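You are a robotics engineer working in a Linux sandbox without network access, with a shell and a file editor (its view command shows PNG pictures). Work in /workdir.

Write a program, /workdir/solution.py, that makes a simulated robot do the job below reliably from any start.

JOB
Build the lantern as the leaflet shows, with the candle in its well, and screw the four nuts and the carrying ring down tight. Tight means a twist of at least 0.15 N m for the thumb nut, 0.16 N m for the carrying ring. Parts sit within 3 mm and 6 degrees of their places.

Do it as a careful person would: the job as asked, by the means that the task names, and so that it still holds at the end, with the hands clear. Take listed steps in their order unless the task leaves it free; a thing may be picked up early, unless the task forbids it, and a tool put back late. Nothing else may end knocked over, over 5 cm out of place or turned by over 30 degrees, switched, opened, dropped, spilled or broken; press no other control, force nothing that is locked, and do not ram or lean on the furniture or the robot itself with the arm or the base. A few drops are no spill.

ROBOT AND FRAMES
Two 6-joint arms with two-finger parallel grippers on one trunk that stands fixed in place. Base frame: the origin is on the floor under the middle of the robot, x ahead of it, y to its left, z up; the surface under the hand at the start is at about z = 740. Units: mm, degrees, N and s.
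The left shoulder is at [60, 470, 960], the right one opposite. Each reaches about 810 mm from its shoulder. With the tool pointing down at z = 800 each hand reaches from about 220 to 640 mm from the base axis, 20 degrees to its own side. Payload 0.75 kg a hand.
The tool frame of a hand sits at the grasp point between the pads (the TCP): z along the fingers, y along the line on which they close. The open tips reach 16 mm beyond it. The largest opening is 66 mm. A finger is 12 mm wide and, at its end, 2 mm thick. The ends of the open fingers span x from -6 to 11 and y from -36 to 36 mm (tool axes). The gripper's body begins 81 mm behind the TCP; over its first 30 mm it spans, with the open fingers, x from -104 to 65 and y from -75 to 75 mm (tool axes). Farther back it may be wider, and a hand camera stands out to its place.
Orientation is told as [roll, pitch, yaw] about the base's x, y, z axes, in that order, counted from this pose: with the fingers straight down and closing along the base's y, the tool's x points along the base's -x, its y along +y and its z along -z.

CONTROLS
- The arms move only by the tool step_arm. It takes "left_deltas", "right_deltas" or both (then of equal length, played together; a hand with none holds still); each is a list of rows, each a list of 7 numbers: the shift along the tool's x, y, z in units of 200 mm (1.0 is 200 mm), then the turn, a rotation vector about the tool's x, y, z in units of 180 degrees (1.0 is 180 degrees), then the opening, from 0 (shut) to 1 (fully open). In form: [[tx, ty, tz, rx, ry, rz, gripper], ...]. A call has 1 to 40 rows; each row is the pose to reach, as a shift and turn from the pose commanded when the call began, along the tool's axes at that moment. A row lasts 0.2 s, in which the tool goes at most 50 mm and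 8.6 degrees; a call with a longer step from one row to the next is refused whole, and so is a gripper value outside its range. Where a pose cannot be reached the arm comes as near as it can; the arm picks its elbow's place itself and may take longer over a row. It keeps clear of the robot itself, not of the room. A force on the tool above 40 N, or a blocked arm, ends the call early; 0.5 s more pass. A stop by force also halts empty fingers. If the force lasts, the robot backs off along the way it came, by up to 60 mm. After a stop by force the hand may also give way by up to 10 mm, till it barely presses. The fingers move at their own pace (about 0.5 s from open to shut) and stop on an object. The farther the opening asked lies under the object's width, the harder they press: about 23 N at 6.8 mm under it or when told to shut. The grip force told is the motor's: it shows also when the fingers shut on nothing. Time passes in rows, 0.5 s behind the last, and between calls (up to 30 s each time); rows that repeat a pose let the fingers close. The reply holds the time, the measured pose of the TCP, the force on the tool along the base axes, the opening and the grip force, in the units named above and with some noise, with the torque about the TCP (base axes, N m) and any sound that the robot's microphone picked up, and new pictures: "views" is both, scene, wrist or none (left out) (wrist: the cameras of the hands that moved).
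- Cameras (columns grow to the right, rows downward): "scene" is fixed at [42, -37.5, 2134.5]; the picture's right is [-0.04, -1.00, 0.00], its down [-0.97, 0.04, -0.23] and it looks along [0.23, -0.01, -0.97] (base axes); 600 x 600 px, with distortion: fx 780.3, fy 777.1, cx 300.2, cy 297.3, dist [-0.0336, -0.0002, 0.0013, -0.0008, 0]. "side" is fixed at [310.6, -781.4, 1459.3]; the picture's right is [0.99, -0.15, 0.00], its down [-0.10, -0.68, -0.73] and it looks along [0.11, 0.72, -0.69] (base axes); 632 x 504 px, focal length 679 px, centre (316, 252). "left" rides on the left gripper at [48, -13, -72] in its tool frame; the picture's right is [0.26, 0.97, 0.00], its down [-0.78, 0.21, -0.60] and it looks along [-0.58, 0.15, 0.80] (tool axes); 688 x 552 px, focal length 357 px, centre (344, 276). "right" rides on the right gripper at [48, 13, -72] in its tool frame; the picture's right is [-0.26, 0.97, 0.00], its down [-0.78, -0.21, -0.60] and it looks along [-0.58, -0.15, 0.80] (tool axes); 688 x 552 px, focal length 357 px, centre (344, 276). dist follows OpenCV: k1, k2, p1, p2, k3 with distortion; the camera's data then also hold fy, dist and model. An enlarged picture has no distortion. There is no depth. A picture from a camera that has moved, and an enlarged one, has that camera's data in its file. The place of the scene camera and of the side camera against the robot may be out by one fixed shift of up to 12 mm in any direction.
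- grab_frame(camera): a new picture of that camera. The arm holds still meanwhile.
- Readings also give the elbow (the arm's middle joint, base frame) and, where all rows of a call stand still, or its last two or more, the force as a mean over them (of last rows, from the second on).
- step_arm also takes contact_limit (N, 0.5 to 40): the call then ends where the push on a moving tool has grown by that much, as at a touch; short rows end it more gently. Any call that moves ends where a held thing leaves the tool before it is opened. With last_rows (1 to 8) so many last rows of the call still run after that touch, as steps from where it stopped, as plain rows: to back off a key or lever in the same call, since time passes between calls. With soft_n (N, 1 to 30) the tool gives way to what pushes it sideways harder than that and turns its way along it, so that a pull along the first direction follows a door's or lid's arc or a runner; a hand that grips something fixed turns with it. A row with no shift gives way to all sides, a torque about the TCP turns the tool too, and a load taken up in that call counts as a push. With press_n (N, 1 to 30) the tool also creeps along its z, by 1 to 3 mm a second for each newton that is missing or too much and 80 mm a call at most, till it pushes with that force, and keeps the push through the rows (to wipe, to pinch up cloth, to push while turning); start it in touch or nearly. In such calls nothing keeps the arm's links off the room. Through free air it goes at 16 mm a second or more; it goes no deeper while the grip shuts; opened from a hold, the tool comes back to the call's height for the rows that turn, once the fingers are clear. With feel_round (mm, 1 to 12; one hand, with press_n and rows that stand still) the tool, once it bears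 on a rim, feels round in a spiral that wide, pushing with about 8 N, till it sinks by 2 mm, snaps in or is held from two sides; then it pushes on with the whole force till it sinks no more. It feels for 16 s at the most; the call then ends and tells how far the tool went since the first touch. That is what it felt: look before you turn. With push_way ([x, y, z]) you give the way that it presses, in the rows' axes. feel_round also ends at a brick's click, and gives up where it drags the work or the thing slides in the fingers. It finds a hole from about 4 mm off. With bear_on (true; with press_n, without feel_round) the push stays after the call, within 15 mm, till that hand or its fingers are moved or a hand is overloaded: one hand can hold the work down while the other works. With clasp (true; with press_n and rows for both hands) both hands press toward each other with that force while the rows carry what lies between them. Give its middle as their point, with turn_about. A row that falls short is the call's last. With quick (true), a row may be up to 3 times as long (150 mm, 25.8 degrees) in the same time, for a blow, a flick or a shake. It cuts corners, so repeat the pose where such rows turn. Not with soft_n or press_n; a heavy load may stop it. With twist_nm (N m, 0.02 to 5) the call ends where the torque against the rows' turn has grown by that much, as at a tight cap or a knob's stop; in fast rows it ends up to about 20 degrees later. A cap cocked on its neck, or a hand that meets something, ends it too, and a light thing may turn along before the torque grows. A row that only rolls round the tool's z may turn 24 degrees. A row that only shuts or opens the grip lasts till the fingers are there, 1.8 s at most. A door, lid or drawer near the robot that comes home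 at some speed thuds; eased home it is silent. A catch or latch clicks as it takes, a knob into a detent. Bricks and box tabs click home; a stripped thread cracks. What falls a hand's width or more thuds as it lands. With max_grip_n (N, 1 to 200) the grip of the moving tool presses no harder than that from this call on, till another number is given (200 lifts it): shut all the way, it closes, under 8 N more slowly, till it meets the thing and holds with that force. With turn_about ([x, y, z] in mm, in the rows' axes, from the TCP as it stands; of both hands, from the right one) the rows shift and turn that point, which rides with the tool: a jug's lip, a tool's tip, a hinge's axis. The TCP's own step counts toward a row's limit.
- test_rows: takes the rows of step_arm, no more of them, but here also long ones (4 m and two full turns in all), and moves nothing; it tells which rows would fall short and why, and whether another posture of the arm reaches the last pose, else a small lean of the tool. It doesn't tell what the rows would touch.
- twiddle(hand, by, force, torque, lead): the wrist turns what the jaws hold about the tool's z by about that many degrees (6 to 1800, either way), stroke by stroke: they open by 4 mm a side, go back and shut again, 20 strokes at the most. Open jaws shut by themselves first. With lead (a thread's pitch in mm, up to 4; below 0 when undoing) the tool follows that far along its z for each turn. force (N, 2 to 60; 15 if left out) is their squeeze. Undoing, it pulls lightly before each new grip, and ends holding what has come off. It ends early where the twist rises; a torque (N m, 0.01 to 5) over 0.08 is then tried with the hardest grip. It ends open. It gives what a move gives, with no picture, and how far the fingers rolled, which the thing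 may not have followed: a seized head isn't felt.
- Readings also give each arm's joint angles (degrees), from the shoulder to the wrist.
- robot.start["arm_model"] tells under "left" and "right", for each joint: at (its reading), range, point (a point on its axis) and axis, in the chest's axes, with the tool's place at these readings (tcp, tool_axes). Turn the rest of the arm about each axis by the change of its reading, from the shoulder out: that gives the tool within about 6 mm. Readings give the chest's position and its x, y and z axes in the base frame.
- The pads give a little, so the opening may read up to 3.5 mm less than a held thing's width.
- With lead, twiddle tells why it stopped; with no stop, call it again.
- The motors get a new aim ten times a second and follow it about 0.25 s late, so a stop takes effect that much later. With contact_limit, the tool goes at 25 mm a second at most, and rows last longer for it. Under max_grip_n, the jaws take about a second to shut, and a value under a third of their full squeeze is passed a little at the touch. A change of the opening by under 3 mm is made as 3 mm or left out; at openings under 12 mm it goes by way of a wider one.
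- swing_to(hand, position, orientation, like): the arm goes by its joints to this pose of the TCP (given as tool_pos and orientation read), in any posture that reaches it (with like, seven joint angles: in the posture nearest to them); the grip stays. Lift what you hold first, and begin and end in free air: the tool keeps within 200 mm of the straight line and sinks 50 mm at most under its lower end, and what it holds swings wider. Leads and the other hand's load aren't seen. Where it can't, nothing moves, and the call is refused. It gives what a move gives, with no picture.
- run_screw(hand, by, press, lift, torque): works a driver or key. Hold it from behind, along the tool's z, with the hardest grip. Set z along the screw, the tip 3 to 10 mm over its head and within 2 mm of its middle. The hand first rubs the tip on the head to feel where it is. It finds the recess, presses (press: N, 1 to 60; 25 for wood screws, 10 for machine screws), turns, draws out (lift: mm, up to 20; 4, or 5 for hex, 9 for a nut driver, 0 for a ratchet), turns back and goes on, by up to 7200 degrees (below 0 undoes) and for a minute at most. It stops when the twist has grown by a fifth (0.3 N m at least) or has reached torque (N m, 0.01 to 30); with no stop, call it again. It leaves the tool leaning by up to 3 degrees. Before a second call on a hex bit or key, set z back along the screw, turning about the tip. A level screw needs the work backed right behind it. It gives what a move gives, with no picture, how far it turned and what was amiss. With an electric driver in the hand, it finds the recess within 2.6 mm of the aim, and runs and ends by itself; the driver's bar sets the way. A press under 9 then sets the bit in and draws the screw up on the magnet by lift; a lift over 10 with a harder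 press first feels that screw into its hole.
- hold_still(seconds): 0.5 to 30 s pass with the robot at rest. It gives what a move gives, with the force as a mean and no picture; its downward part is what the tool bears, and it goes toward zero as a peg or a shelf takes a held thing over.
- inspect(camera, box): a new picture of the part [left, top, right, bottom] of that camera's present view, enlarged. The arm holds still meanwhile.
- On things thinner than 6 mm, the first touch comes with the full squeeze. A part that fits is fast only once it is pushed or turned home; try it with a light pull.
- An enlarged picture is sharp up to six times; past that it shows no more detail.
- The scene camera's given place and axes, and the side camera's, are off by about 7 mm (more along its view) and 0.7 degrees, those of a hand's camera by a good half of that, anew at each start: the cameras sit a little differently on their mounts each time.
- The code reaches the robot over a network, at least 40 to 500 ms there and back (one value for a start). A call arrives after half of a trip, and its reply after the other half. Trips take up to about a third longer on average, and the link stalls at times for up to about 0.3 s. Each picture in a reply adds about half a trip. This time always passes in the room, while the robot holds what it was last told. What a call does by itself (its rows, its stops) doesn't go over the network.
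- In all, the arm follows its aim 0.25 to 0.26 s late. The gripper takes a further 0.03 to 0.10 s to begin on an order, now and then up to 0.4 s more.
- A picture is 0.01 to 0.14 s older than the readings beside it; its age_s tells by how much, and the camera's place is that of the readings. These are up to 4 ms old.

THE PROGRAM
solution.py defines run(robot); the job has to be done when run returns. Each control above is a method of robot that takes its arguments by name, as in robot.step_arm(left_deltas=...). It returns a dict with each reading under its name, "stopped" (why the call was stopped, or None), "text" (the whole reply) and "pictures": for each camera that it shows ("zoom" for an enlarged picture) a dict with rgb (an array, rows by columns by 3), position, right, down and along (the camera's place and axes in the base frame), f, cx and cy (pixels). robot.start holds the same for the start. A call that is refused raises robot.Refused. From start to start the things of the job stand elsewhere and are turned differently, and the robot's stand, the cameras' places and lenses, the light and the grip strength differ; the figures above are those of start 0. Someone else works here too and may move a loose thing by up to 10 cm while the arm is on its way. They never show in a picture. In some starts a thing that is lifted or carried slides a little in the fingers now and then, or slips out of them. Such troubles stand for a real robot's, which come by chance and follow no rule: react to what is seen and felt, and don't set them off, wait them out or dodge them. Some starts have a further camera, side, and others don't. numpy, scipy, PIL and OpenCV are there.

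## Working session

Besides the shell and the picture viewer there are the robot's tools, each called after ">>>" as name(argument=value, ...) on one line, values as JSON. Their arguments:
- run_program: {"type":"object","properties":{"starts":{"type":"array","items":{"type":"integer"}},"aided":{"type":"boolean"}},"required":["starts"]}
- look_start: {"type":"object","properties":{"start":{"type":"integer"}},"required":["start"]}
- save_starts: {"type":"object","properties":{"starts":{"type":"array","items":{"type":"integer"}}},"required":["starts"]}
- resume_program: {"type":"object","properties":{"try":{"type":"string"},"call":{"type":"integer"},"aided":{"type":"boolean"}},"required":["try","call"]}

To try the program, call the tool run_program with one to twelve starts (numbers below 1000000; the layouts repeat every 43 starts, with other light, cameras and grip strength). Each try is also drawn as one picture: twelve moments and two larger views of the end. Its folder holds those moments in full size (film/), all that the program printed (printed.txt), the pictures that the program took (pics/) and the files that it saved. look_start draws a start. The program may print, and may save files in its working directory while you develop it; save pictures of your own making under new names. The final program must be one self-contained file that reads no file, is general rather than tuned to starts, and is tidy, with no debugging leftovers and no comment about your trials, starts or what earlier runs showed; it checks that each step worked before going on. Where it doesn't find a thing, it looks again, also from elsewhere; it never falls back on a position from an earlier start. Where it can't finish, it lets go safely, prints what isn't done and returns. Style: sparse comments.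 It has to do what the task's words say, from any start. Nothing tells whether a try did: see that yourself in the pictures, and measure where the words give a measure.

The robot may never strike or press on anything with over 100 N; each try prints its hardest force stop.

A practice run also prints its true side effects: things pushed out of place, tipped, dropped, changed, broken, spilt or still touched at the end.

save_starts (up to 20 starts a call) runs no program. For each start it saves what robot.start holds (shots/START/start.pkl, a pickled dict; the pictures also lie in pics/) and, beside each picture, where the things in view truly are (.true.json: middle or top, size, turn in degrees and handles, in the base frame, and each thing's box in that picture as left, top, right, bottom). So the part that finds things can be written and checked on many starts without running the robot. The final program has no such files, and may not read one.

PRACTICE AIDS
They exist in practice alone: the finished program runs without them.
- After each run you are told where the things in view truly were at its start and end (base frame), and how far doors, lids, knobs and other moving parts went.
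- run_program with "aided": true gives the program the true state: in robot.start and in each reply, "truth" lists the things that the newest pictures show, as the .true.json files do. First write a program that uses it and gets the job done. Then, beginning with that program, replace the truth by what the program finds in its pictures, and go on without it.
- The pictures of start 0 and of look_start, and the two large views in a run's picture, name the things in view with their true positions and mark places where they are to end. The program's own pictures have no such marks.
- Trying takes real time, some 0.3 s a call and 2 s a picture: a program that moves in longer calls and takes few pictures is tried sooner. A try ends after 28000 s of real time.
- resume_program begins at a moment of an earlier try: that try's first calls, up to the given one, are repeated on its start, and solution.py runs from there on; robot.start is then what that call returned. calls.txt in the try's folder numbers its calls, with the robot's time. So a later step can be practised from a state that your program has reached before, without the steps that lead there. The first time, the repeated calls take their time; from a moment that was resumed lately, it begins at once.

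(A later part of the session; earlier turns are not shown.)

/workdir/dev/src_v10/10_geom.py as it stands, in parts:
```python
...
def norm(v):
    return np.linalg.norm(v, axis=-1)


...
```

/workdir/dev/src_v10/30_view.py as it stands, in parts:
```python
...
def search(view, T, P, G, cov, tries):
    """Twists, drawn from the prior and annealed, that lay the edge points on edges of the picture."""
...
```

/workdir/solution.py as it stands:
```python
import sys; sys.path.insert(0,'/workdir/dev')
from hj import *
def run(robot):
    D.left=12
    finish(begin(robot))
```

>>> run_program(starts=[43,44,51,55,57,59,61,63,64,65,67,68], aided=true)

```text
start 43: the program ran to its end; ended at 2178 s after 1145 calls; force stops 0; side effects: none; picture: runs/042_start43/film.png
truly, at the start (base frame, mm): lantern base middle [433.0, -37.0, 819.0], turned 172.0 degrees; grooved corner post middle [460.0, -180.0, 810.0], turned -90.0 degrees; lantern pane middle [380.0, 150.0, 803.0], turned -90.0 degrees; grooved corner post middle [530.0, -180.0, 810.0], turned 0.0 degrees; lantern pane middle [430.0, 150.0, 803.0], turned -90.0 degrees; grooved corner post middle [460.0, -250.0, 810.0], turned 0.0 degrees; lantern pane middle [480.0, 150.0, 803.0], turned -90.0 degrees; grooved corner post middle [530.0, -250.0, 810.0], turned 90.0 degrees; lantern pane middle [530.0, 150.0, 803.0], turned -90.0 degrees; flameless pillar candle middle [271.0, 254.0, 778.0], turned -132.0 degrees; lantern roof middle [497.0, -363.0, 774.0], turned 167.0 degrees; copper cowl middle [418.0, 289.0, 748.0], turned 6.0 degrees; thumb nut middle [316.0, -59.0, 746.0], turned 127.0 degrees; thumb nut middle [268.0, -346.0, 746.0], turned -88.0 degrees; thumb nut middle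 [237.0, 107.0, 746.0], turned 133.0 degrees; thumb nut middle [270.0, -98.0, 746.0], turned 33.0 degrees
truly, at the end (base frame, mm): lantern base middle [292.0, 1.0, 819.0], turned 179.0 degrees; grooved corner post middle [243.0, 51.0, 819.0], turned -91.0 degrees; lantern pane middle [242.0, 1.0, 821.0], turned -91.0 degrees; grooved corner post middle [242.0, -49.0, 819.0], turned 0.0 degrees; lantern pane middle [291.0, -50.0, 821.0], turned 179.0 degrees; grooved corner post middle [342.0, -50.0, 819.0], turned 89.0 degrees; lantern pane middle [292.0, 50.0, 821.0], turned 180.0 degrees; grooved corner post middle [342.0, 50.0, 819.0], turned 179.0 degrees; lantern pane middle [342.0, 0.0, 821.0], turned -90.0 degrees; flameless pillar candle middle [292.0, 1.0, 797.0], turned -150.0 degrees; lantern roof middle [292.0, 1.0, 913.0], turned 179.0 degrees; copper cowl middle [293.0, 1.0, 931.0], turned -37.0 degrees; thumb nut middle [342.0, -50.0, 893.0], turned 96.0 degrees; thumb nut middle [242.0, -49.0, 893.0], turned -80.0 degrees; thumb nut middle [343.0, 50.0, 893.0], turned 96.0 degrees; thumb nut middle [243.0, 51.0, 893.0], turned 17.0 degrees
#941 t1834 trouble in install: the ring has moved
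The lantern is built.
DONE t2177 [0.26, 0.26, 0.24, 0.25, 0.25]

start 44: the program ran to its end; ended at 2360 s after 1506 calls; force stops 0; side effects: none; picture: runs/042_start44/film.png
truly, at the start (base frame, mm): lantern base middle [417.0, -21.0, 819.0], turned -111.0 degrees; grooved corner post middle [460.0, -180.0, 810.0], turned -90.0 degrees; lantern pane middle [380.0, 150.0, 803.0], turned -90.0 degrees; grooved corner post middle [530.0, -180.0, 810.0], turned 0.0 degrees; lantern pane middle [430.0, 150.0, 803.0], turned -90.0 degrees; grooved corner post middle [460.0, -250.0, 810.0], turned 0.0 degrees; lantern pane middle [480.0, 150.0, 803.0], turned -90.0 degrees; grooved corner post middle [530.0, -250.0, 810.0], turned 90.0 degrees; lantern pane middle [530.0, 150.0, 803.0], turned -90.0 degrees; flameless pillar candle middle [367.0, 300.0, 778.0], turned -8.0 degrees; lantern roof middle [432.0, -372.0, 774.0], turned -177.0 degrees; copper cowl middle [260.0, 235.0, 748.0], turned -158.0 degrees; thumb nut middle [557.0, -329.0, 746.0], turned -25.0 degrees; thumb nut middle [598.0, -301.0, 746.0], turned -89.0 degrees; thumb nut middle [381.0, -242.0, 746.0], turned 142.0 degrees; thumb nut middle [278.0, -255.0, 746.0], turned 132.0 degrees
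truly, at the end (base frame, mm): lantern base middle [311.0, -16.0, 819.0], turned -108.0 degrees; grooved corner post middle [279.0, 47.0, 819.0], turned -108.0 degrees; lantern pane middle [263.0, 0.0, 821.0], turned -109.0 degrees; grooved corner post middle [247.0, -48.0, 819.0], turned -18.0 degrees; lantern pane middle [294.0, -64.0, 821.0], turned 161.0 degrees; grooved corner post middle [342.0, -80.0, 819.0], turned 73.0 degrees; lantern pane middle [326.0, 32.0, 821.0], turned -18.0 degrees; grooved corner post middle [374.0, 16.0, 819.0], turned 161.0 degrees; lantern pane middle [358.0, -32.0, 821.0], turned -109.0 degrees; flameless pillar candle middle [310.0, -16.0, 797.0], turned -43.0 degrees; lantern roof middle [311.0, -16.0, 913.0], turned -109.0 degrees; copper cowl middle [311.0, -16.0, 931.0], turned -133.0 degrees; thumb nut middle [247.0, -48.0, 893.0], turned 7.0 degrees; thumb nut middle [374.0, 15.0, 893.0], turned -78.0 degrees; thumb nut middle [279.0, 47.0, 893.0], turned 142.0 degrees; thumb nut middle [342.0, -80.0, 893.0], turned 133.0 degrees
The lantern is built.
DONE t2360 [0.23, 0.22, 0.21, 0.21, 0.2, 0.22, 0.17, 0.2, 0.21, 0.24]

start 51: the program ran to its end; ended at 2939 s after 1748 calls; force stops 0; side effects: none; picture: runs/042_start51/film.png
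truly, at the start (base frame, mm): lantern base middle [424.0, 20.0, 819.0], turned -84.0 degrees; grooved corner post middle [510.0, -130.0, 810.0], turned -90.0 degrees; lantern pane middle [430.0, 200.0, 803.0], turned -90.0 degrees; grooved corner post middle [580.0, -130.0, 810.0], turned 0.0 degrees; lantern pane middle [480.0, 200.0, 803.0], turned -90.0 degrees; grooved corner post middle [510.0, -200.0, 810.0], turned 0.0 degrees; lantern pane middle [530.0, 200.0, 803.0], turned -90.0 degrees; grooved corner post middle [580.0, -200.0, 810.0], turned 90.0 degrees; lantern pane middle [580.0, 200.0, 803.0], turned -90.0 degrees; flameless pillar candle middle [467.0, 355.0, 778.0], turned -155.0 degrees; lantern roof middle [521.0, -322.0, 774.0], turned -84.0 degrees; copper cowl middle [555.0, 312.0, 748.0], turned -115.0 degrees; thumb nut middle [304.0, 87.0, 746.0], turned 133.0 degrees; thumb nut middle [578.0, 85.0, 746.0], turned 72.0 degrees; thumb nut middle [389.0, -203.0, 746.0], turned 22.0 degrees; thumb nut middle [360.0, -375.0, 746.0], turned 86.0 degrees
truly, at the end (base frame, mm): lantern base middle [294.0, -20.0, 819.0], turned -94.0 degrees; lantern pane middle [244.0, -16.0, 821.0], turned -94.0 degrees; grooved corner post middle [241.0, -66.0, 819.0], turned -4.0 degrees; grooved corner post middle [341.0, -73.0, 819.0], turned 86.0 degrees; grooved corner post middle [348.0, 27.0, 819.0], turned 176.0 degrees; lantern pane middle [344.0, -24.0, 821.0], turned -94.0 degrees; lantern roof middle [295.0, -19.0, 913.0], turned -4.0 degrees; copper cowl middle [294.0, -18.0, 931.0], turned -165.0 degrees; thumb nut middle [248.0, 34.0, 893.0], turned 104.0 degrees; thumb nut middle [348.0, 27.0, 893.0], turned 86.0 degrees; thumb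 nut middle [241.0, -66.0, 893.0], turned 40.0 degrees; thumb nut middle [341.0, -73.0, 893.0], turned 113.0 degrees; carrying ring middle [295.0, -19.0, 962.0], turned 80.0 degrees; brass candle cup middle [350.0, 655.0, 757.0], turned -90.0 degrees; brass candle cup middle [350.0, 585.0, 757.0], turned -90.0 degrees; pine cone pick middle [427.0, 654.0, 787.0], turned 51.0 degrees
#1537 t2574 trouble in install: the arm was stopped on its way
#1551 t2605 trouble in ferry: the ring has moved
The lantern is built.
DONE t2939 [0.19, 0.2, 0.22, 0.19, 0.19, 0.18, 0.19, 0.22, 0.19, 0.2, 0.22, 0.27]

start 55: the program ran to its end; ended at 2328 s after 1228 calls; force stops 0; side effects: none; picture: runs/042_start55/film.png
truly, at the start (base frame, mm): lantern base middle [386.0, -39.0, 819.0], turned -32.0 degrees; grooved corner post middle [460.0, -180.0, 810.0], turned -90.0 degrees; lantern pane middle [380.0, 150.0, 803.0], turned -90.0 degrees; grooved corner post middle [530.0, -180.0, 810.0], turned 0.0 degrees; lantern pane middle [430.0, 150.0, 803.0], turned -90.0 degrees; grooved corner post middle [460.0, -250.0, 810.0], turned 0.0 degrees; lantern pane middle [480.0, 150.0, 803.0], turned -90.0 degrees; grooved corner post middle [530.0, -250.0, 810.0], turned 90.0 degrees; lantern pane middle [530.0, 150.0, 803.0], turned -90.0 degrees; flameless pillar candle middle [388.0, 375.0, 778.0], turned 19.0 degrees; lantern roof middle [568.0, -393.0, 774.0], turned -81.0 degrees; copper cowl middle [246.0, 108.0, 748.0], turned 175.0 degrees; thumb nut middle [535.0, -19.0, 746.0], turned -175.0 degrees; thumb nut middle [553.0, 30.0, 746.0], turned 38.0 degrees; thumb nut middle [228.0, -145.0, 746.0], turned 57.0 degrees; thumb nut middle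 [287.0, -240.0, 746.0], turned -100.0 degrees
truly, at the end (base frame, mm): lantern base middle [289.0, -29.0, 819.0], turned -4.0 degrees; grooved corner post middle [242.0, 25.0, 819.0], turned -95.0 degrees; lantern pane middle [286.0, -79.0, 821.0], turned -5.0 degrees; grooved corner post middle [235.0, -75.0, 819.0], turned -3.0 degrees; lantern pane middle [239.0, -25.0, 821.0], turned -94.0 degrees; grooved corner post middle [335.0, -83.0, 819.0], turned 86.0 degrees; lantern pane middle [293.0, 21.0, 821.0], turned 176.0 degrees; grooved corner post middle [343.0, 18.0, 819.0], turned 176.0 degrees; lantern pane middle [339.0, -33.0, 821.0], turned -95.0 degrees; lantern roof middle [288.0, -28.0, 913.0], turned -5.0 degrees; copper cowl middle [289.0, -29.0, 931.0], turned 172.0 degrees; thumb nut middle [342.0, 17.0, 893.0], turned -171.0 degrees; thumb nut middle [235.0, -75.0, 893.0], turned -3.0 degrees; thumb nut middle [243.0, 25.0, 893.0], turned -133.0 degrees; thumb nut middle [335.0, -82.0, 893.0], turned -114.0 degrees; carrying ring middle [288.0, -28.0, 962.0], turned -131.0 degrees
The lantern is built.
DONE t2328 [0.25, 0.22, 0.26, 0.24, 0.26, 0.26]

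start 57: the program ran to its end; ended at 2733 s after 1919 calls; force stops 0; side effects: none; picture: runs/042_start57/film.png
truly, at the start (base frame, mm): lantern base middle [545.0, 80.0, 819.0], turned -85.0 degrees; grooved corner post middle [510.0, -80.0, 810.0], turned -90.0 degrees; lantern pane middle [430.0, 250.0, 803.0], turned -90.0 degrees; grooved corner post middle [580.0, -80.0, 810.0], turned 0.0 degrees; lantern pane middle [480.0, 250.0, 803.0], turned -90.0 degrees; grooved corner post middle [510.0, -150.0, 810.0], turned 0.0 degrees; lantern pane middle [530.0, 250.0, 803.0], turned -90.0 degrees; grooved corner post middle [580.0, -150.0, 810.0], turned 90.0 degrees; lantern pane middle [580.0, 250.0, 803.0], turned -90.0 degrees; flameless pillar candle middle [368.0, 162.0, 778.0], turned -91.0 degrees; lantern roof middle [402.0, -198.0, 774.0], turned -80.0 degrees; copper cowl middle [527.0, 401.0, 748.0], turned -67.0 degrees; thumb nut middle [299.0, 177.0, 746.0], turned 121.0 degrees; thumb nut middle [414.0, 48.0, 746.0], turned 15.0 degrees; thumb nut middle [281.0, 104.0, 746.0], turned 137.0 degrees; thumb nut middle [319.0, 56.0, 746.0], turned 138.0 degrees
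truly, at the end (base frame, mm): lantern base middle [321.0, -6.0, 819.0], turned -93.0 degrees; grooved corner post middle [274.0, 47.0, 819.0], turned -93.0 degrees; lantern pane middle [271.0, -4.0, 821.0], turned -93.0 degrees; grooved corner post middle [268.0, -53.0, 819.0], turned -3.0 degrees; lantern pane middle [318.0, -56.0, 821.0], turned 177.0 degrees; grooved corner post middle [369.0, -59.0, 819.0], turned 87.0 degrees; lantern pane middle [323.0, 44.0, 821.0], turned 177.0 degrees; grooved corner post middle [374.0, 41.0, 819.0], turned 177.0 degrees; lantern pane middle [371.0, -9.0, 821.0], turned -93.0 degrees; flameless pillar candle middle [321.0, -6.0, 797.0], turned -109.0 degrees; lantern roof middle [322.0, -7.0, 913.0], turned -93.0 degrees; copper cowl middle [321.0, -7.0, 931.0], turned -133.0 degrees; thumb nut middle [374.0, 41.0, 893.0], turned 82.0 degrees; thumb nut middle [274.0, 46.0, 893.0], turned -19.0 degrees; thumb nut middle [269.0, -54.0, 893.0], turned -129.0 degrees; thumb nut middle [369.0, -59.0, 893.0], turned 68.0 degrees
The lantern is built.
DONE t2733 [0.19, 0.23, 0.18, 0.18, 0.2, 0.16, 0.2, 0.18, 0.21, 0.2, 0.19, 0.19, 0.21, 0.18, 0.24]

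start 59: the program ran to its end; ended at 2305 s after 1224 calls; force stops 0; side effects: none; picture: runs/042_start59/film.png
truly, at the start (base frame, mm): lantern base middle [392.0, 17.0, 819.0], turned -117.0 degrees; grooved corner post middle [460.0, -130.0, 810.0], turned -90.0 degrees; lantern pane middle [380.0, 200.0, 803.0], turned -90.0 degrees; grooved corner post middle [530.0, -130.0, 810.0], turned 0.0 degrees; lantern pane middle [430.0, 200.0, 803.0], turned -90.0 degrees; grooved corner post middle [460.0, -200.0, 810.0], turned 0.0 degrees; lantern pane middle [480.0, 200.0, 803.0], turned -90.0 degrees; grooved corner post middle [530.0, -200.0, 810.0], turned 90.0 degrees; lantern pane middle [530.0, 200.0, 803.0], turned -90.0 degrees; flameless pillar candle middle [540.0, 354.0, 778.0], turned -58.0 degrees; lantern roof middle [413.0, -299.0, 774.0], turned 91.0 degrees; copper cowl middle [445.0, 317.0, 748.0], turned 180.0 degrees; thumb nut middle [537.0, 22.0, 746.0], turned 91.0 degrees; thumb nut middle [652.0, -288.0, 746.0], turned 131.0 degrees; thumb nut middle [224.0, -67.0, 746.0], turned -170.0 degrees; thumb nut middle [361.0, -185.0, 746.0], turned -20.0 degrees
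truly, at the end (base frame, mm): lantern base middle [288.0, 22.0, 819.0], turned -95.0 degrees; grooved corner post middle [243.0, 76.0, 819.0], turned -95.0 degrees; lantern pane middle [337.0, 18.0, 821.0], turned -95.0 degrees; grooved corner post middle [233.0, -23.0, 819.0], turned -5.0 degrees; lantern pane middle [238.0, 26.0, 821.0], turned -95.0 degrees; grooved corner post middle [342.0, 67.0, 819.0], turned 175.0 degrees; lantern pane middle [284.0, -28.0, 821.0], turned 175.0 degrees; grooved corner post middle [333.0, -33.0, 819.0], turned 85.0 degrees; lantern pane middle [293.0, 72.0, 821.0], turned 175.0 degrees; flameless pillar candle middle [288.0, 23.0, 797.0], turned -108.0 degrees; lantern roof middle [289.0, 23.0, 913.0], turned 85.0 degrees; copper cowl middle [290.0, 22.0, 931.0], turned 124.0 degrees; thumb nut middle [342.0, 67.0, 893.0], turned 68.0 degrees; thumb nut middle [242.0, 77.0, 893.0], turned 136.0 degrees; thumb nut middle [233.0, -23.0, 893.0], turned 140.0 degrees; thumb nut middle [333.0, -32.0, 893.0], turned -21.0 degrees
#882 t1674 trouble in install: the nut is not where it was
The lantern is built.
DONE t2305 [0.25, 0.24, 0.27, 0.26, 0.29]

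start 61: the program ran to its end; ended at 2093 s after 1410 calls; force stops 0; side effects: none; picture: runs/042_start61/film.png
truly, at the start (base frame, mm): lantern base middle [428.0, -60.0, 819.0], turned -158.0 degrees; grooved corner post middle [410.0, -230.0, 810.0], turned -90.0 degrees; lantern pane middle [330.0, 100.0, 803.0], turned -90.0 degrees; grooved corner post middle [480.0, -230.0, 810.0], turned 0.0 degrees; lantern pane middle [380.0, 100.0, 803.0], turned -90.0 degrees; grooved corner post middle [410.0, -300.0, 810.0], turned 0.0 degrees; lantern pane middle [430.0, 100.0, 803.0], turned -90.0 degrees; grooved corner post middle [480.0, -300.0, 810.0], turned 90.0 degrees; lantern pane middle [480.0, 100.0, 803.0], turned -90.0 degrees; flameless pillar candle middle [255.0, 24.0, 778.0], turned 113.0 degrees; lantern roof middle [390.0, -414.0, 774.0], turned -89.0 degrees; copper cowl middle [559.0, 204.0, 748.0], turned -57.0 degrees; thumb nut middle [296.0, -284.0, 746.0], turned -99.0 degrees; thumb nut middle [568.0, -243.0, 746.0], turned 34.0 degrees; thumb nut middle [271.0, -126.0, 746.0], turned -111.0 degrees; thumb nut middle [274.0, -207.0, 746.0], turned 144.0 degrees
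truly, at the end (base frame, mm): lantern base middle [284.0, -89.0, 819.0], turned 165.0 degrees; grooved corner post middle [248.0, -27.0, 819.0], turned -105.0 degrees; grooved corner post middle [223.0, -124.0, 819.0], turned -15.0 degrees; lantern pane middle [271.0, -137.0, 821.0], turned -15.0 degrees; grooved corner post middle [319.0, -150.0, 819.0], turned 75.0 degrees; lantern pane middle [296.0, -40.0, 821.0], turned 165.0 degrees; grooved corner post middle [345.0, -53.0, 819.0], turned 165.0 degrees; lantern pane middle [236.0, -75.0, 821.0], turned -105.0 degrees; flameless pillar candle middle [283.0, -89.0, 797.0], turned 100.0 degrees; lantern roof middle [284.0, -89.0, 913.0], turned -15.0 degrees; copper cowl middle [283.0, -88.0, 931.0], turned -102.0 degrees; thumb nut middle [319.0, -150.0, 893.0], turned -129.0 degrees; thumb nut middle [223.0, -124.0, 893.0], turned 48.0 degrees; thumb nut middle [345.0, -53.0, 893.0], turned -169.0 degrees; thumb nut middle [248.0, -28.0, 893.0], turned -160.0 degrees; carrying ring middle [284.0, -89.0, 962.0], turned -117.0 degrees
The lantern is built.
DONE t2093 [0.22, 0.24, 0.23, 0.23, 0.25, 0.25, 0.29]

start 63: the program ran to its end; ended at 2792 s after 1758 calls; force stops 0; side effects: none; picture: runs/042_start63/film.png
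truly, at the start (base frame, mm): lantern base middle [489.0, -31.0, 819.0], turned -157.0 degrees; grooved corner post middle [460.0, -180.0, 810.0], turned -90.0 degrees; lantern pane middle [380.0, 150.0, 803.0], turned -90.0 degrees; grooved corner post middle [530.0, -180.0, 810.0], turned 0.0 degrees; lantern pane middle [430.0, 150.0, 803.0], turned -90.0 degrees; grooved corner post middle [460.0, -250.0, 810.0], turned 0.0 degrees; lantern pane middle [480.0, 150.0, 803.0], turned -90.0 degrees; grooved corner post middle [530.0, -250.0, 810.0], turned 90.0 degrees; lantern pane middle [530.0, 150.0, 803.0], turned -90.0 degrees; flameless pillar candle middle [327.0, 325.0, 778.0], turned -26.0 degrees; lantern roof middle [367.0, -374.0, 774.0], turned -85.0 degrees; copper cowl middle [333.0, -47.0, 748.0], turned -1.0 degrees; thumb nut middle [609.0, -274.0, 746.0], turned 168.0 degrees; thumb nut middle [389.0, -177.0, 746.0], turned 20.0 degrees; thumb nut middle [231.0, -20.0, 746.0], turned -2.0 degrees; thumb nut middle [533.0, -400.0, 746.0], turned 104.0 degrees
truly, at the end (base frame, mm): lantern base middle [316.0, -61.0, 819.0], turned 156.0 degrees; grooved corner post middle [290.0, 4.0, 819.0], turned -114.0 degrees; lantern pane middle [337.0, -16.0, 821.0], turned -24.0 degrees; grooved corner post middle [250.0, -87.0, 819.0], turned -24.0 degrees; lantern pane middle [295.0, -107.0, 821.0], turned 156.0 degrees; grooved corner post middle [341.0, -128.0, 819.0], turned 66.0 degrees; lantern pane middle [270.0, -42.0, 821.0], turned -114.0 degrees; grooved corner post middle [382.0, -36.0, 819.0], turned 156.0 degrees; lantern pane middle [362.0, -82.0, 821.0], turned -114.0 degrees; flameless pillar candle middle [315.0, -62.0,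 797.0], turned -81.0 degrees; lantern roof middle [316.0, -62.0, 913.0], turned -24.0 degrees; copper cowl middle [317.0, -63.0, 931.0], turned 24.0 degrees; thumb nut middle [382.0, -36.0, 893.0], turned 148.0 degrees; thumb nut middle [250.0, -87.0, 893.0], turned -49.0 degrees; thumb nut middle [341.0, -127.0, 893.0], turned -39.0 degrees; thumb nut middle [290.0, 5.0, 893.0], turned 122.0 degrees
#65 t104 trouble in ferry: the nut is not in the fingers
#1487 t2342 trouble in install: the ring is not in the fingers
#1499 t2372 trouble in install: the ring has moved
The lantern is built.
DONE t2792 [0.16, 0.19, 0.24, 0.22, 0.23, 0.22, 0.23, 0.22, 0.23, 0.24, 0.2]

start 64: the program ran to its end; ended at 2839 s after 1580 calls; force stops 1, the hardest at 40 N; side effects: none; picture: runs/042_start64/film.png
truly, at the start (base frame, mm): lantern base middle [391.0, -8.0, 819.0], turned 0.0 degrees; grooved corner post middle [510.0, -130.0, 810.0], turned -90.0 degrees; lantern pane middle [430.0, 200.0, 803.0], turned -90.0 degrees; grooved corner post middle [580.0, -130.0, 810.0], turned 0.0 degrees; lantern pane middle [480.0, 200.0, 803.0], turned -90.0 degrees; grooved corner post middle [510.0, -200.0, 810.0], turned 0.0 degrees; lantern pane middle [530.0, 200.0, 803.0], turned -90.0 degrees; grooved corner post middle [580.0, -200.0, 810.0], turned 90.0 degrees; lantern pane middle [580.0, 200.0, 803.0], turned -90.0 degrees; flameless pillar candle middle [300.0, 251.0, 778.0], turned -58.0 degrees; lantern roof middle [484.0, -315.0, 774.0], turned -8.0 degrees; copper cowl middle [348.0, 343.0, 748.0], turned -86.0 degrees; thumb nut middle [510.0, -24.0, 746.0], turned -67.0 degrees; thumb nut middle [285.0, 66.0, 746.0], turned -123.0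 degrees; thumb nut middle [623.0, 87.0, 746.0], turned 105.0 degrees; thumb nut middle [306.0, -182.0, 746.0], turned 126.0 degrees
truly, at the end (base frame, mm): lantern base middle [321.0, 22.0, 819.0], turned -16.0 degrees; grooved corner post middle [286.0, 84.0, 819.0], turned -106.0 degrees; lantern pane middle [272.0, 36.0, 821.0], turned -106.0 degrees; grooved corner post middle [259.0, -12.0, 819.0], turned -16.0 degrees; lantern pane middle [307.0, -26.0, 821.0], turned 164.0 degrees; grooved corner post middle [383.0, 56.0, 819.0], turned 164.0 degrees; lantern pane middle [334.0, 70.0, 821.0], turned 164.0 degrees; grooved corner post middle [355.0, -40.0, 819.0], turned 74.0 degrees; lantern pane middle [369.0, 9.0, 821.0], turned -106.0 degrees; flameless pillar candle middle [320.0, 23.0, 797.0], turned -89.0 degrees; lantern roof middle [321.0, 23.0, 913.0], turned -16.0 degrees; copper cowl middle [320.0, 24.0, 931.0], turned -146.0 degrees; thumb nut middle [286.0, 84.0, 893.0], turned -67.0 degrees; thumb nut middle [259.0, -12.0, 893.0], turned -10.0 degrees; thumb nut middle [382.0, 57.0, 893.0], turned 43.0 degrees; thumb nut middle [355.0, -39.0, 893.0], turned 82.0 degrees
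#48 t87 trouble in set_down: the arm was stopped on its way
#64 t128 trouble in ferry: the nut has moved
The lantern is built.
DONE t2839 [0.2, 0.22, 0.23, 0.22, 0.21, 0.24, 0.21, 0.24, 0.27]

start 65: the program ran to its end; ended at 2243 s after 1367 calls; force stops 0; side effects: none; picture: runs/042_start65/film.png
truly, at the start (base frame, mm): lantern base middle [508.0, -22.0, 819.0], turned 103.0 degrees; grooved corner post middle [460.0, -180.0, 810.0], turned -90.0 degrees; lantern pane middle [380.0, 150.0, 803.0], turned -90.0 degrees; grooved corner post middle [530.0, -180.0, 810.0], turned 0.0 degrees; lantern pane middle [430.0, 150.0, 803.0], turned -90.0 degrees; grooved corner post middle [460.0, -250.0, 810.0], turned 0.0 degrees; lantern pane middle [480.0, 150.0, 803.0], turned -90.0 degrees; grooved corner post middle [530.0, -250.0, 810.0], turned 90.0 degrees; lantern pane middle [530.0, 150.0, 803.0], turned -90.0 degrees; flameless pillar candle middle [346.0, 270.0, 778.0], turned 163.0 degrees; lantern roof middle [506.0, -369.0, 774.0], turned 177.0 degrees; copper cowl middle [246.0, 247.0, 748.0], turned 26.0 degrees; thumb nut middle [376.0, -25.0, 746.0], turned 12.0 degrees; thumb nut middle [348.0, -157.0, 746.0], turned 63.0 degrees; thumb nut middle [292.0, -21.0, 746.0], turned 143.0 degrees; thumb nut middle [298.0, -257.0, 746.0], turned 67.0 degrees
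truly, at the end (base frame, mm): lantern base middle [295.0, -28.0, 819.0], turned 83.0 degrees; grooved corner post middle [252.0, 28.0, 819.0], turned -97.0 degrees; lantern pane middle [288.0, -77.0, 821.0], turned -7.0 degrees; grooved corner post middle [239.0, -71.0, 819.0], turned -7.0 degrees; lantern pane middle [246.0, -21.0, 821.0], turned -97.0 degrees; grooved corner post middle [351.0, 16.0, 819.0], turned 173.0 degrees; lantern pane middle [301.0, 23.0, 821.0], turned 173.0 degrees; grooved corner post middle [339.0, -84.0, 819.0], turned 83.0 degrees; lantern pane middle [344.0, -33.0, 821.0], turned -97.0 degrees; flameless pillar candle middle [294.0, -28.0, 797.0], turned 125.0 degrees; lantern roof middle [294.0, -27.0, 913.0], turned -97.0 degrees; copper cowl middle [293.0, -27.0, 931.0], turned 45.0 degrees; thumb nut middle [338.0, -83.0, 893.0], turned 16.0 degrees; thumb nut middle [351.0, 16.0, 893.0], turned 0.0 degrees; thumb nut middle [251.0, 28.0, 893.0], turned 117.0 degrees; thumb nut middle [239.0, -71.0, 893.0], turned 62.0 degrees
#154 t270 trouble in install: the post has moved
#389 t692 trouble in install: the roof is not where it was
The lantern is built.
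DONE t2243 [0.24, 0.23, 0.26, 0.25, 0.26, 0.29]

start 67: the program ran to its end; ended at 2045 s after 1219 calls; force stops 0; side effects: none; picture: runs/042_start67/film.png
truly, at the start (base frame, mm): lantern base middle [487.0, -15.0, 819.0], turned -4.0 degrees; grooved corner post middle [460.0, -180.0, 810.0], turned -90.0 degrees; lantern pane middle [380.0, 150.0, 803.0], turned -90.0 degrees; grooved corner post middle [530.0, -180.0, 810.0], turned 0.0 degrees; lantern pane middle [430.0, 150.0, 803.0], turned -90.0 degrees; grooved corner post middle [460.0, -250.0, 810.0], turned 0.0 degrees; lantern pane middle [480.0, 150.0, 803.0], turned -90.0 degrees; grooved corner post middle [530.0, -250.0, 810.0], turned 90.0 degrees; lantern pane middle [530.0, 150.0, 803.0], turned -90.0 degrees; flameless pillar candle middle [501.0, 305.0, 778.0], turned 107.0 degrees; lantern roof middle [427.0, -356.0, 774.0], turned -170.0 degrees; copper cowl middle [326.0, -22.0, 748.0], turned 14.0 degrees; thumb nut middle [337.0, 50.0, 746.0], turned 65.0 degrees; thumb nut middle [264.0, -376.0, 746.0], turned -87.0 degrees; thumb nut middle [262.0, -134.0, 746.0], turned -8.0 degrees; thumb nut middle [561.0, -322.0, 746.0], turned -11.0 degrees
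truly, at the end (base frame, mm): lantern base middle [294.0, -22.0, 819.0], turned 0.0 degrees; grooved corner post middle [245.0, 29.0, 819.0], turned -90.0 degrees; lantern pane middle [245.0, -22.0, 821.0], turned -91.0 degrees; grooved corner post middle [244.0, -72.0, 819.0], turned 0.0 degrees; lantern pane middle [295.0, -72.0, 821.0], turned 180.0 degrees; grooved corner post middle [344.0, -72.0, 819.0], turned 90.0 degrees; lantern pane middle [295.0, 28.0, 821.0], turned 180.0 degrees; grooved corner post middle [345.0, 28.0, 819.0], turned 180.0 degrees; lantern pane middle [344.0, -22.0, 821.0], turned -90.0 degrees; flameless pillar candle middle [293.0, -21.0, 797.0], turned 61.0 degrees; lantern roof middle [293.0, -22.0, 913.0], turned -90.0 degrees; copper cowl middle [294.0, -22.0, 931.0], turned 29.0 degrees; thumb nut middle [344.0, 28.0, 893.0], turned 51.0 degrees; thumb nut middle [244.0, -72.0, 893.0], turned -70.0 degrees; thumb nut middle [344.0, -72.0, 893.0], turned 0.0 degrees; thumb nut middle [244.0, 28.0, 893.0], turned -1.0 degrees
#1017 t1735 trouble in install: the ring has moved
The lantern is built.
DONE t2045 [0.27, 0.25, 0.26, 0.25, 0.3]

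start 68: the program ran to its end; ended at 2480 s after 1437 calls; force stops 0; side effects: none; picture: runs/042_start68/film.png
truly, at the start (base frame, mm): lantern base middle [468.0, -23.0, 819.0], turned 162.0 degrees; grooved corner post middle [460.0, -180.0, 810.0], turned -90.0 degrees; lantern pane middle [380.0, 150.0, 803.0], turned -90.0 degrees; grooved corner post middle [530.0, -180.0, 810.0], turned 0.0 degrees; lantern pane middle [430.0, 150.0, 803.0], turned -90.0 degrees; grooved corner post middle [460.0, -250.0, 810.0], turned 0.0 degrees; lantern pane middle [480.0, 150.0, 803.0], turned -90.0 degrees; grooved corner post middle [530.0, -250.0, 810.0], turned 90.0 degrees; lantern pane middle [530.0, 150.0, 803.0], turned -90.0 degrees; flameless pillar candle middle [257.0, 171.0, 778.0], turned -75.0 degrees; lantern roof middle [510.0, -401.0, 774.0], turned -136.0 degrees; copper cowl middle [412.0, 288.0, 748.0], turned 109.0 degrees; thumb nut middle [320.0, -141.0, 746.0], turned 6.0 degrees; thumb nut middle [272.0, -15.0, 746.0], turned -96.0 degrees; thumb nut middle [620.0, -229.0, 746.0], turned -168.0 degrees; thumb nut middle [599.0, -162.0, 746.0], turned -110.0 degrees
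truly, at the end (base frame, mm): lantern base middle [306.0, 5.0, 819.0], turned 163.0 degrees; grooved corner post middle [273.0, 68.0, 819.0], turned -108.0 degrees; lantern pane middle [258.0, 20.0, 821.0], turned -107.0 degrees; grooved corner post middle [243.0, -28.0, 819.0], turned -18.0 degrees; lantern pane middle [291.0, -43.0, 821.0], turned 163.0 degrees; grooved corner post middle [338.0, -58.0, 819.0], turned 73.0 degrees; lantern pane middle [321.0, 53.0, 821.0], turned -18.0 degrees; grooved corner post middle [369.0, 37.0, 819.0], turned 163.0 degrees; lantern pane middle [353.0, -10.0, 821.0], turned -108.0 degrees; flameless pillar candle middle [305.0, 5.0, 797.0], turned -79.0 degrees; lantern roof middle [306.0, 6.0, 913.0], turned -108.0 degrees; copper cowl middle [307.0, 6.0, 931.0], turned 75.0 degrees; thumb nut middle [338.0, -58.0, 893.0], turned 7.0 degrees; thumb nut middle [243.0, -28.0, 893.0], turned -122.0 degrees; thumb nut middle [368.0, 38.0, 893.0], turned -162.0 degrees; thumb nut middle [273.0, 68.0, 893.0], turned -107.0 degrees
#1241 t2162 trouble in install: the ring has moved
The lantern is built.
DONE t2480 [0.25, 0.24, 0.24, 0.22, 0.26, 0.25, 0.28]
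```

```bash
cd /workdir; cp dev/final_v10.py solution.py; W=230 dev/lg 042_start64 38 66 -s; echo; W=230 dev/lg 042_start51 1526 1553 -s
```

```text
#39  R 15r [-62,-88.8,5.1,-0.6,0.9,-90.1,66] -> t67.5 [469.9,-228.5,1015.5] [0.6,-1.5,126.6] F[-3.3,-1.6,-0.9] M[0.04,-0.07,0] gap 65.9 g0.1
LOOK r v41 base:0.95/407 roof:1.00/61
> search 
CHECKPOINT 41 t67.5 prep
> make_room
> search 
> ferry nut
PLAN nut right cost 1.3 tilt 12/12 camz -0.21 w20.5 spot [-0,0,7] to [353,-196,740]
#42  R 22r [-339.1,-27.1,236.4,12.4,-7.2,114.4,38.5] -> t77.3 [285.1,63.1,788.2] [0.2,-11.4,12.1] F[2,-1.9,1.9] M[-0.08,0.09,-0.01] gap 38.1 g0.1
LOOK r v43 base:0.98/126 nut:0.86/56 | at [285.3,68.1,746.5] y0 true [285,66,746] z740.0 y-123 t0
#44  R 3r [1.8,-1.1,23.7,-0.5,0.5,0.8,38.5] -> t79.5 [289.2,62.4,765.2] [1.1,-11.2,11.1] F[1.3,0.4,0.1] M[-0.04,-0.03,0.01] gap 38.1 g0.1
#45  R 3r [3.2,4.6,0.2,-0.1,0,-0.9,38.5] -> t81.0 [286.9,63.5,760.9] [0.7,-10.9,11.6] F[-1,-4.3,1.2] M[0.04,-0.04,0.01] gap 38.1 g0.2
#46  R 2r [0,0,0,0,0,0,0] -> t82.5 [286.5,63.8,760.9] [0.7,-11,11.7] F[-0.61,-1.17,1.46] M[-0.05,0.09,0] gap 19.8 g26.8
#47  R 3r [-8.9,3.6,-33.9,-1,-0.7,0.1,0] -> t84.0 [286.7,63.3,780] [0.6,-11,11.5] F[0.3,2.7,-1.9] M[0.05,-0.01,-0.02] gap 19.8 g27.0
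> set_down right nut 
#48  R 19r [-5.1,-276.3,3.5,7.1,0.1,29.7,0] -> t87.0 [313.3,29.9,958] [0.6,-10.7,7.2] F[-0.3,-3.2,-1.3] M[-0.01,-0.05,-0.02] gap 0.0 g21.3
! heard: thud | stopped in row 7 (right hand): the held thing left the tool; the commanded pose is now the measured one
TROUBLE the arm was stopped on its way
> recover
> free_hands
#49  R 1r [0,0,0,0,0,0,0] -> t88.1 [313.3,29.9,958.1] [0.6,-10.7,7.2] F[-0.93,-2.29,-0.72] M[0.04,-0.03,0.01] gap 0.0 g21.0
#50  R 2r [0,0,0,0,0,0,12] -> t89.6 [314,29.6,958.1] [0.5,-11,7.2] F[0.6,1.14,0.42] M[-0.05,0.07,0.02] gap 12.0 g0.0
#51  R 5r [-10,0.3,-44.3,0.6,-0,-0.4,12] -> t91.5 [314.2,29,1005.7] [0.5,-11,7.3] F[-2.6,-7,-2] M[0.06,-0.03,0.03] gap 12.0 g0.0
#52  R 28r [248,-656.9,-168.9,12,5.7,26.4,12] -> t98.0 [126.8,-660,1115.8] [-6.2,-6.7,-19.8] F[0.2,-2,2] M[0.07,0.05,-0.05] gap 12.0 g0.0
> make_room
> search 
IDENTIFY nut True [271,67,750] lean 90 v60 nut:0.72/69 true [271,65,750] z736.0 y-98 t90
DISCOVER nut True [271,67,750] nut:0.72/69
> examine nut
#61  L 22r [107.7,-548.6,19.8,11,0.9,82.3,66] -> t114.3 [222.2,115.3,1023] [-0.5,0,-62.4] F[0.4,0.1,0.8] M[0.04,0.09,0] gap 65.9 g0.0
LOOK l v62 base:0.94/354 roof:0.95/242
IDENTIFY nut True [269,67,750] lean 90 v62 nut:0.63/70 true [271,65,750] z736.0 y-98 t90
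> ferry nut
PLAN nut left cost 4.3 tilt 15/15 camz -0.00 w20.5 spot [-0,-1,7] to [275,125,750]
#63  L 12r [-63.8,26.2,231.5,13.8,-8.8,-60.9,38.5] -> t128.2 [272.5,68.7,791] [-16,-0.4,-0.7] F[-1,-0.7,0.8] M[0.08,0.03,-0.05] gap 38.1 g0.0
LOOK l v64 base:0.95/119 nut:0.51/71 | at [268.3,66.4,749.3] y82 true [271,65,750] z736.0 y-98 t90
TROUBLE the nut has moved
> make_room
> search 
> ferry nut
PLAN nut left cost 4.4 tilt 15/15 camz 0.00 w20.5 spot [0,-1,8] to [344,170,750]
#65  L 5r [1.5,-1.2,-0.8,-0,3.1,5.7,38.5] -> t137.2 [271,68.8,791.6] [-15.9,1.2,-7.2] F[0.3,-0.2,1.6] M[0.06,0.02,-0.04] gap 38.1 g0.0
LOOK l v66 base:0.92/143 nut:0.83/63 | at [269.9,66.1,749.8] y-98 true [271,65,750] z736.0 y-98 t90

#1526  L 2r [0,0,0,0,0,0,31] -> t2548.0 [348.2,35.7,910.5] [2.1,3.9,43.5] F[-0.16,1.32,-0.06] M[0.07,0.07,0.01] gap 30.9 g0.1
#1527  L 3r [1.9,0.1,-24.7,0.7,0.1,0.3,31] -> t2549.4 [349.4,35.3,923.9] [2.4,3.9,43.4] F[0.1,0,-0.8] M[-0.09,-0.06,0.01] gap 30.9 g0.1
LOOK l v1528 base+:1.00/43 nut:0.81/54 | miss [0.1,-0.3,0.3,-0.4,-0.2,-0] true [344,25,893] z887.0 y87 t0 B[292,-23,819] y-92 t0
#1529  L 5r [2.1,1.8,-45.6,-0.1,-0,0.7,31] -> t2551.9 [350,35.7,970.8] [2.5,4,43.1] F[-1.1,0.3,-0.9] M[-0.02,-0.09,0] gap 30.9 g0.0
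CHECKPOINT 1529 t2551.9 nut
> install ring
> search 
> ferry ring ring 
PLAN ring right cost 17.6 tilt 15/90 camz 1.00 w24 spot [-0,-4,6] to [299,-24,943]
#1530  L 27r [-249.2,612.1,-144.2,-5.9,-12.7,22.4,31] -> t2560.0 [126.1,662,1112.7] [6,-6.8,19.6] F[0,1.2,1.5] M[-0.13,0.01,-0.03] gap 30.9 g0.0
#1531  R 23r [-109.3,459.8,290.1,-17.3,-9.4,-39.9,48] -> t2565.5 [405.3,-308.3,792.7] [2.4,-14.7,21.3] F[0.8,0.1,0.8] M[0,0.1,-0.01] gap 48.0 g0.0
LOOK r v1532 ring:0.95/117 | at [396.7,-315.4,748.7] y-66 
#1533  R 3r [0.4,-4.6,24.2,-0.4,-0.2,0.4,48] -> t2567.5 [406.1,-310.4,766.9] [3,-14,20.8] F[-1.4,-1.2,2.3] M[-0.02,0.06,0.02] gap 48.0 g0.1
#1534  R 3r [-0.2,-0.3,3.8,-0,-0.3,-0.2,48] -> t2569.0 [408.9,-310.4,762.8] [2.8,-14.8,21.1] F[-1.1,-0.9,1.1] M[-0.01,-0.02,-0.01] gap 48.0 g0.1
#1535  R 2r [0,0,0,0,0,0,0] -> t2570.4 [408.8,-309.9,762.6] [3.1,-14.8,21.1] F[-1.47,-0.46,1.21] M[-0.02,-0.01,0.04] gap 23.0 g24.0
#1536  R 3r [-10.4,2.5,-28.2,-0.4,-1,-0.1,0] -> t2571.8 [408.9,-309.3,783.8] [3.3,-14.9,21.2] F[2.1,1.5,-2.2] M[0.03,-0.05,0.01] gap 23.0 g24.3
#1537  R 26r [-49.9,307.7,-147.9,-37.2,96.1,53.4,0] -> t2573.8 [404.6,-307.1,972.4] [4.5,-14.4,22.2] F[0.9,-0.9,-2] M[0.04,-0.03,0.01] gap 0.0 g18.9
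! heard: thud | stopped in row 6 (right hand): the held thing left the tool; the commanded pose is now the measured one
TROUBLE the arm was stopped on its way
> recover
> free_hands
#1538  R 1r [0,0,0,0,0,0,0] -> t2574.9 [405,-307,973] [4.5,-14.5,22.2] F[0.75,0.48,0.56] M[-0.03,0.09,0.01] gap 0.0 g18.7
#1539  R 2r [0,0,0,0,0,0,12] -> t2576.3 [404.9,-307,972.9] [4.5,-14.5,22.2] F[0.46,0.28,0.43] M[-0.01,0.05,0.01] gap 12.0 g0.0
#1540  R 5r [-14.1,3.6,-54.6,-0.1,-0.8,-0.2,12] -> t2578.1 [404.6,-307.1,1020.3] [4.7,-14.2,22.2] F[0.5,0.1,-2.3] M[0.04,-0.03,-0.03] gap 12.0 g0.0
#1541  R 16r [351.1,-202.5,-209,19.7,9.5,40.9,12] -> t2582.2 [128.5,-658.4,1117.6] [-6.7,-7,-19.5] F[1,-1.7,2] M[-0.06,-0.06,-0.01] gap 12.0 g0.0
> install ring
> search 
IDENTIFY ring True [464,-337,748] lean 104 v1547 ring:0.90/110 
DISCOVER ring True [464,-337,748] ring:0.90/110
> examine ring
#1548  R 15r [-116.5,396.4,63.1,-11.8,5.8,-36.6,66] -> t2596.9 [380.6,-337.4,1023.4] [2.6,0.2,17.1] F[0.1,0,0.6] M[-0.01,-0.06,-0.01] gap 66.0 g0.0
LOOK r v1549 base+:0.94/47
IDENTIFY ring True [464,-336,748] lean 104 v1549 ring:0.92/128 
> ferry ring ring 
PLAN ring right cost 0.2 tilt 2/2 camz -0.03 w24 spot [-0,-4,7] to [454,-353,754]
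#1550  R 9r [-63.8,-30.4,227.8,1,-2.6,20.6,48] -> t2605.4 [443.9,-338.6,793.9] [1.9,-1.2,-3.8] F[0.5,0.1,1.1] M[-0.01,0.1,-0.02] gap 48.0 g0.0
LOOK r v1551 ring:0.84/120 | at [463.7,-336.6,748.9] y107 
TROUBLE the ring has moved
> install ring
> search 
> ferry ring ring 
PLAN ring right cost 15.4 tilt 22/78 camz 0.98 w24 spot [-2,-4,5] to [300,-24,943]
#1552  R 29r [1.4,6.5,0.5,36.2,-6.2,175.3,48] -> t2614.5 [441.8,-331,792.7] [2,-21.9,177.1] F[1.1,-0.2,0.9] M[-0.02,0.11,0.05] gap 48.0 g0.1
LOOK r v1553 ring:0.93/110 | at [463.9,-336.3,748.9] y107 
```

```bash
cd /workdir; for s in 43 44 51 55 57 59 61 63 64 65 67 68; do grep -B3 "^ *! .*stopped" runs/042_start$s/log.txt | grep -B3 -i "force\|blocked" | grep -v "twist\|touch" | cut -c1-210 | sed "s/^/$s /" | head -14; done; python3 - <<'EOF'
import glob,re,numpy as np
for f in sorted(glob.glob('/workdir/runs/042_*/log.txt')):
    big=[]
    for l in open(f):
        m=re.search(r'^(#\d+).* F\[(.*?)\]',l)
        if m:
            F=np.linalg.norm([float(x) for x in m.group(2).split(',')])
            if F>17: big.append((m.group(1),round(F)))
    print(f.split('/')[3],big[:14])
EOF
```

```text
64 #1353 [6004] R  2r [0.6, 3.3, 0.7, -0.3, -0.4, -0.8, 19.0] -> t2444.8 [719.4, -249.0, 762.0] [4.3, -38.0, 7.9] F[-0.7, -1.6, 8.5] M[0.08, 0.15, 0.07] gap 18.6 g0.1
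64 #1354 [6005] R  3r [11.1, 2.1, 6.1, -0.2, 1.0, 0.7, 19.0] -> t2446.3 [719.7, -248.8, 761.5] [5.8, -38.4, 6.2] F[-1.77, -3.51, 15.15] M[0.24, 0.15, 0.09] gap 18.6 g0.1
64 #1355 [6007] R  2r [0.0, 0.0, 0.0, 0.0, 0.0, 0.0, 0.0] -> t2447.4 [718.6, -248.2, 758.2] [5.3, -38.3, 6.5] F[-2.91, -2.82, 14.77] M[-0.03, 0.09, 0.0] gap 5.1 g27.2
64       ! stopped in row 1 (right hand): the force on the tool passed its limit at 40 N (the readings are from after the stop); the commanded pose is now the measured one
042_start43 []
042_start44 [('#49', 17)]
042_start51 []
042_start55 []
042_start57 []
042_start59 []
042_start61 [('#113', 17), ('#727', 17), ('#1288', 17)]
042_start63 []
042_start64 []
042_start65 []
042_start67 [('#444', 18)]
042_start68 [('#660', 18)]
```

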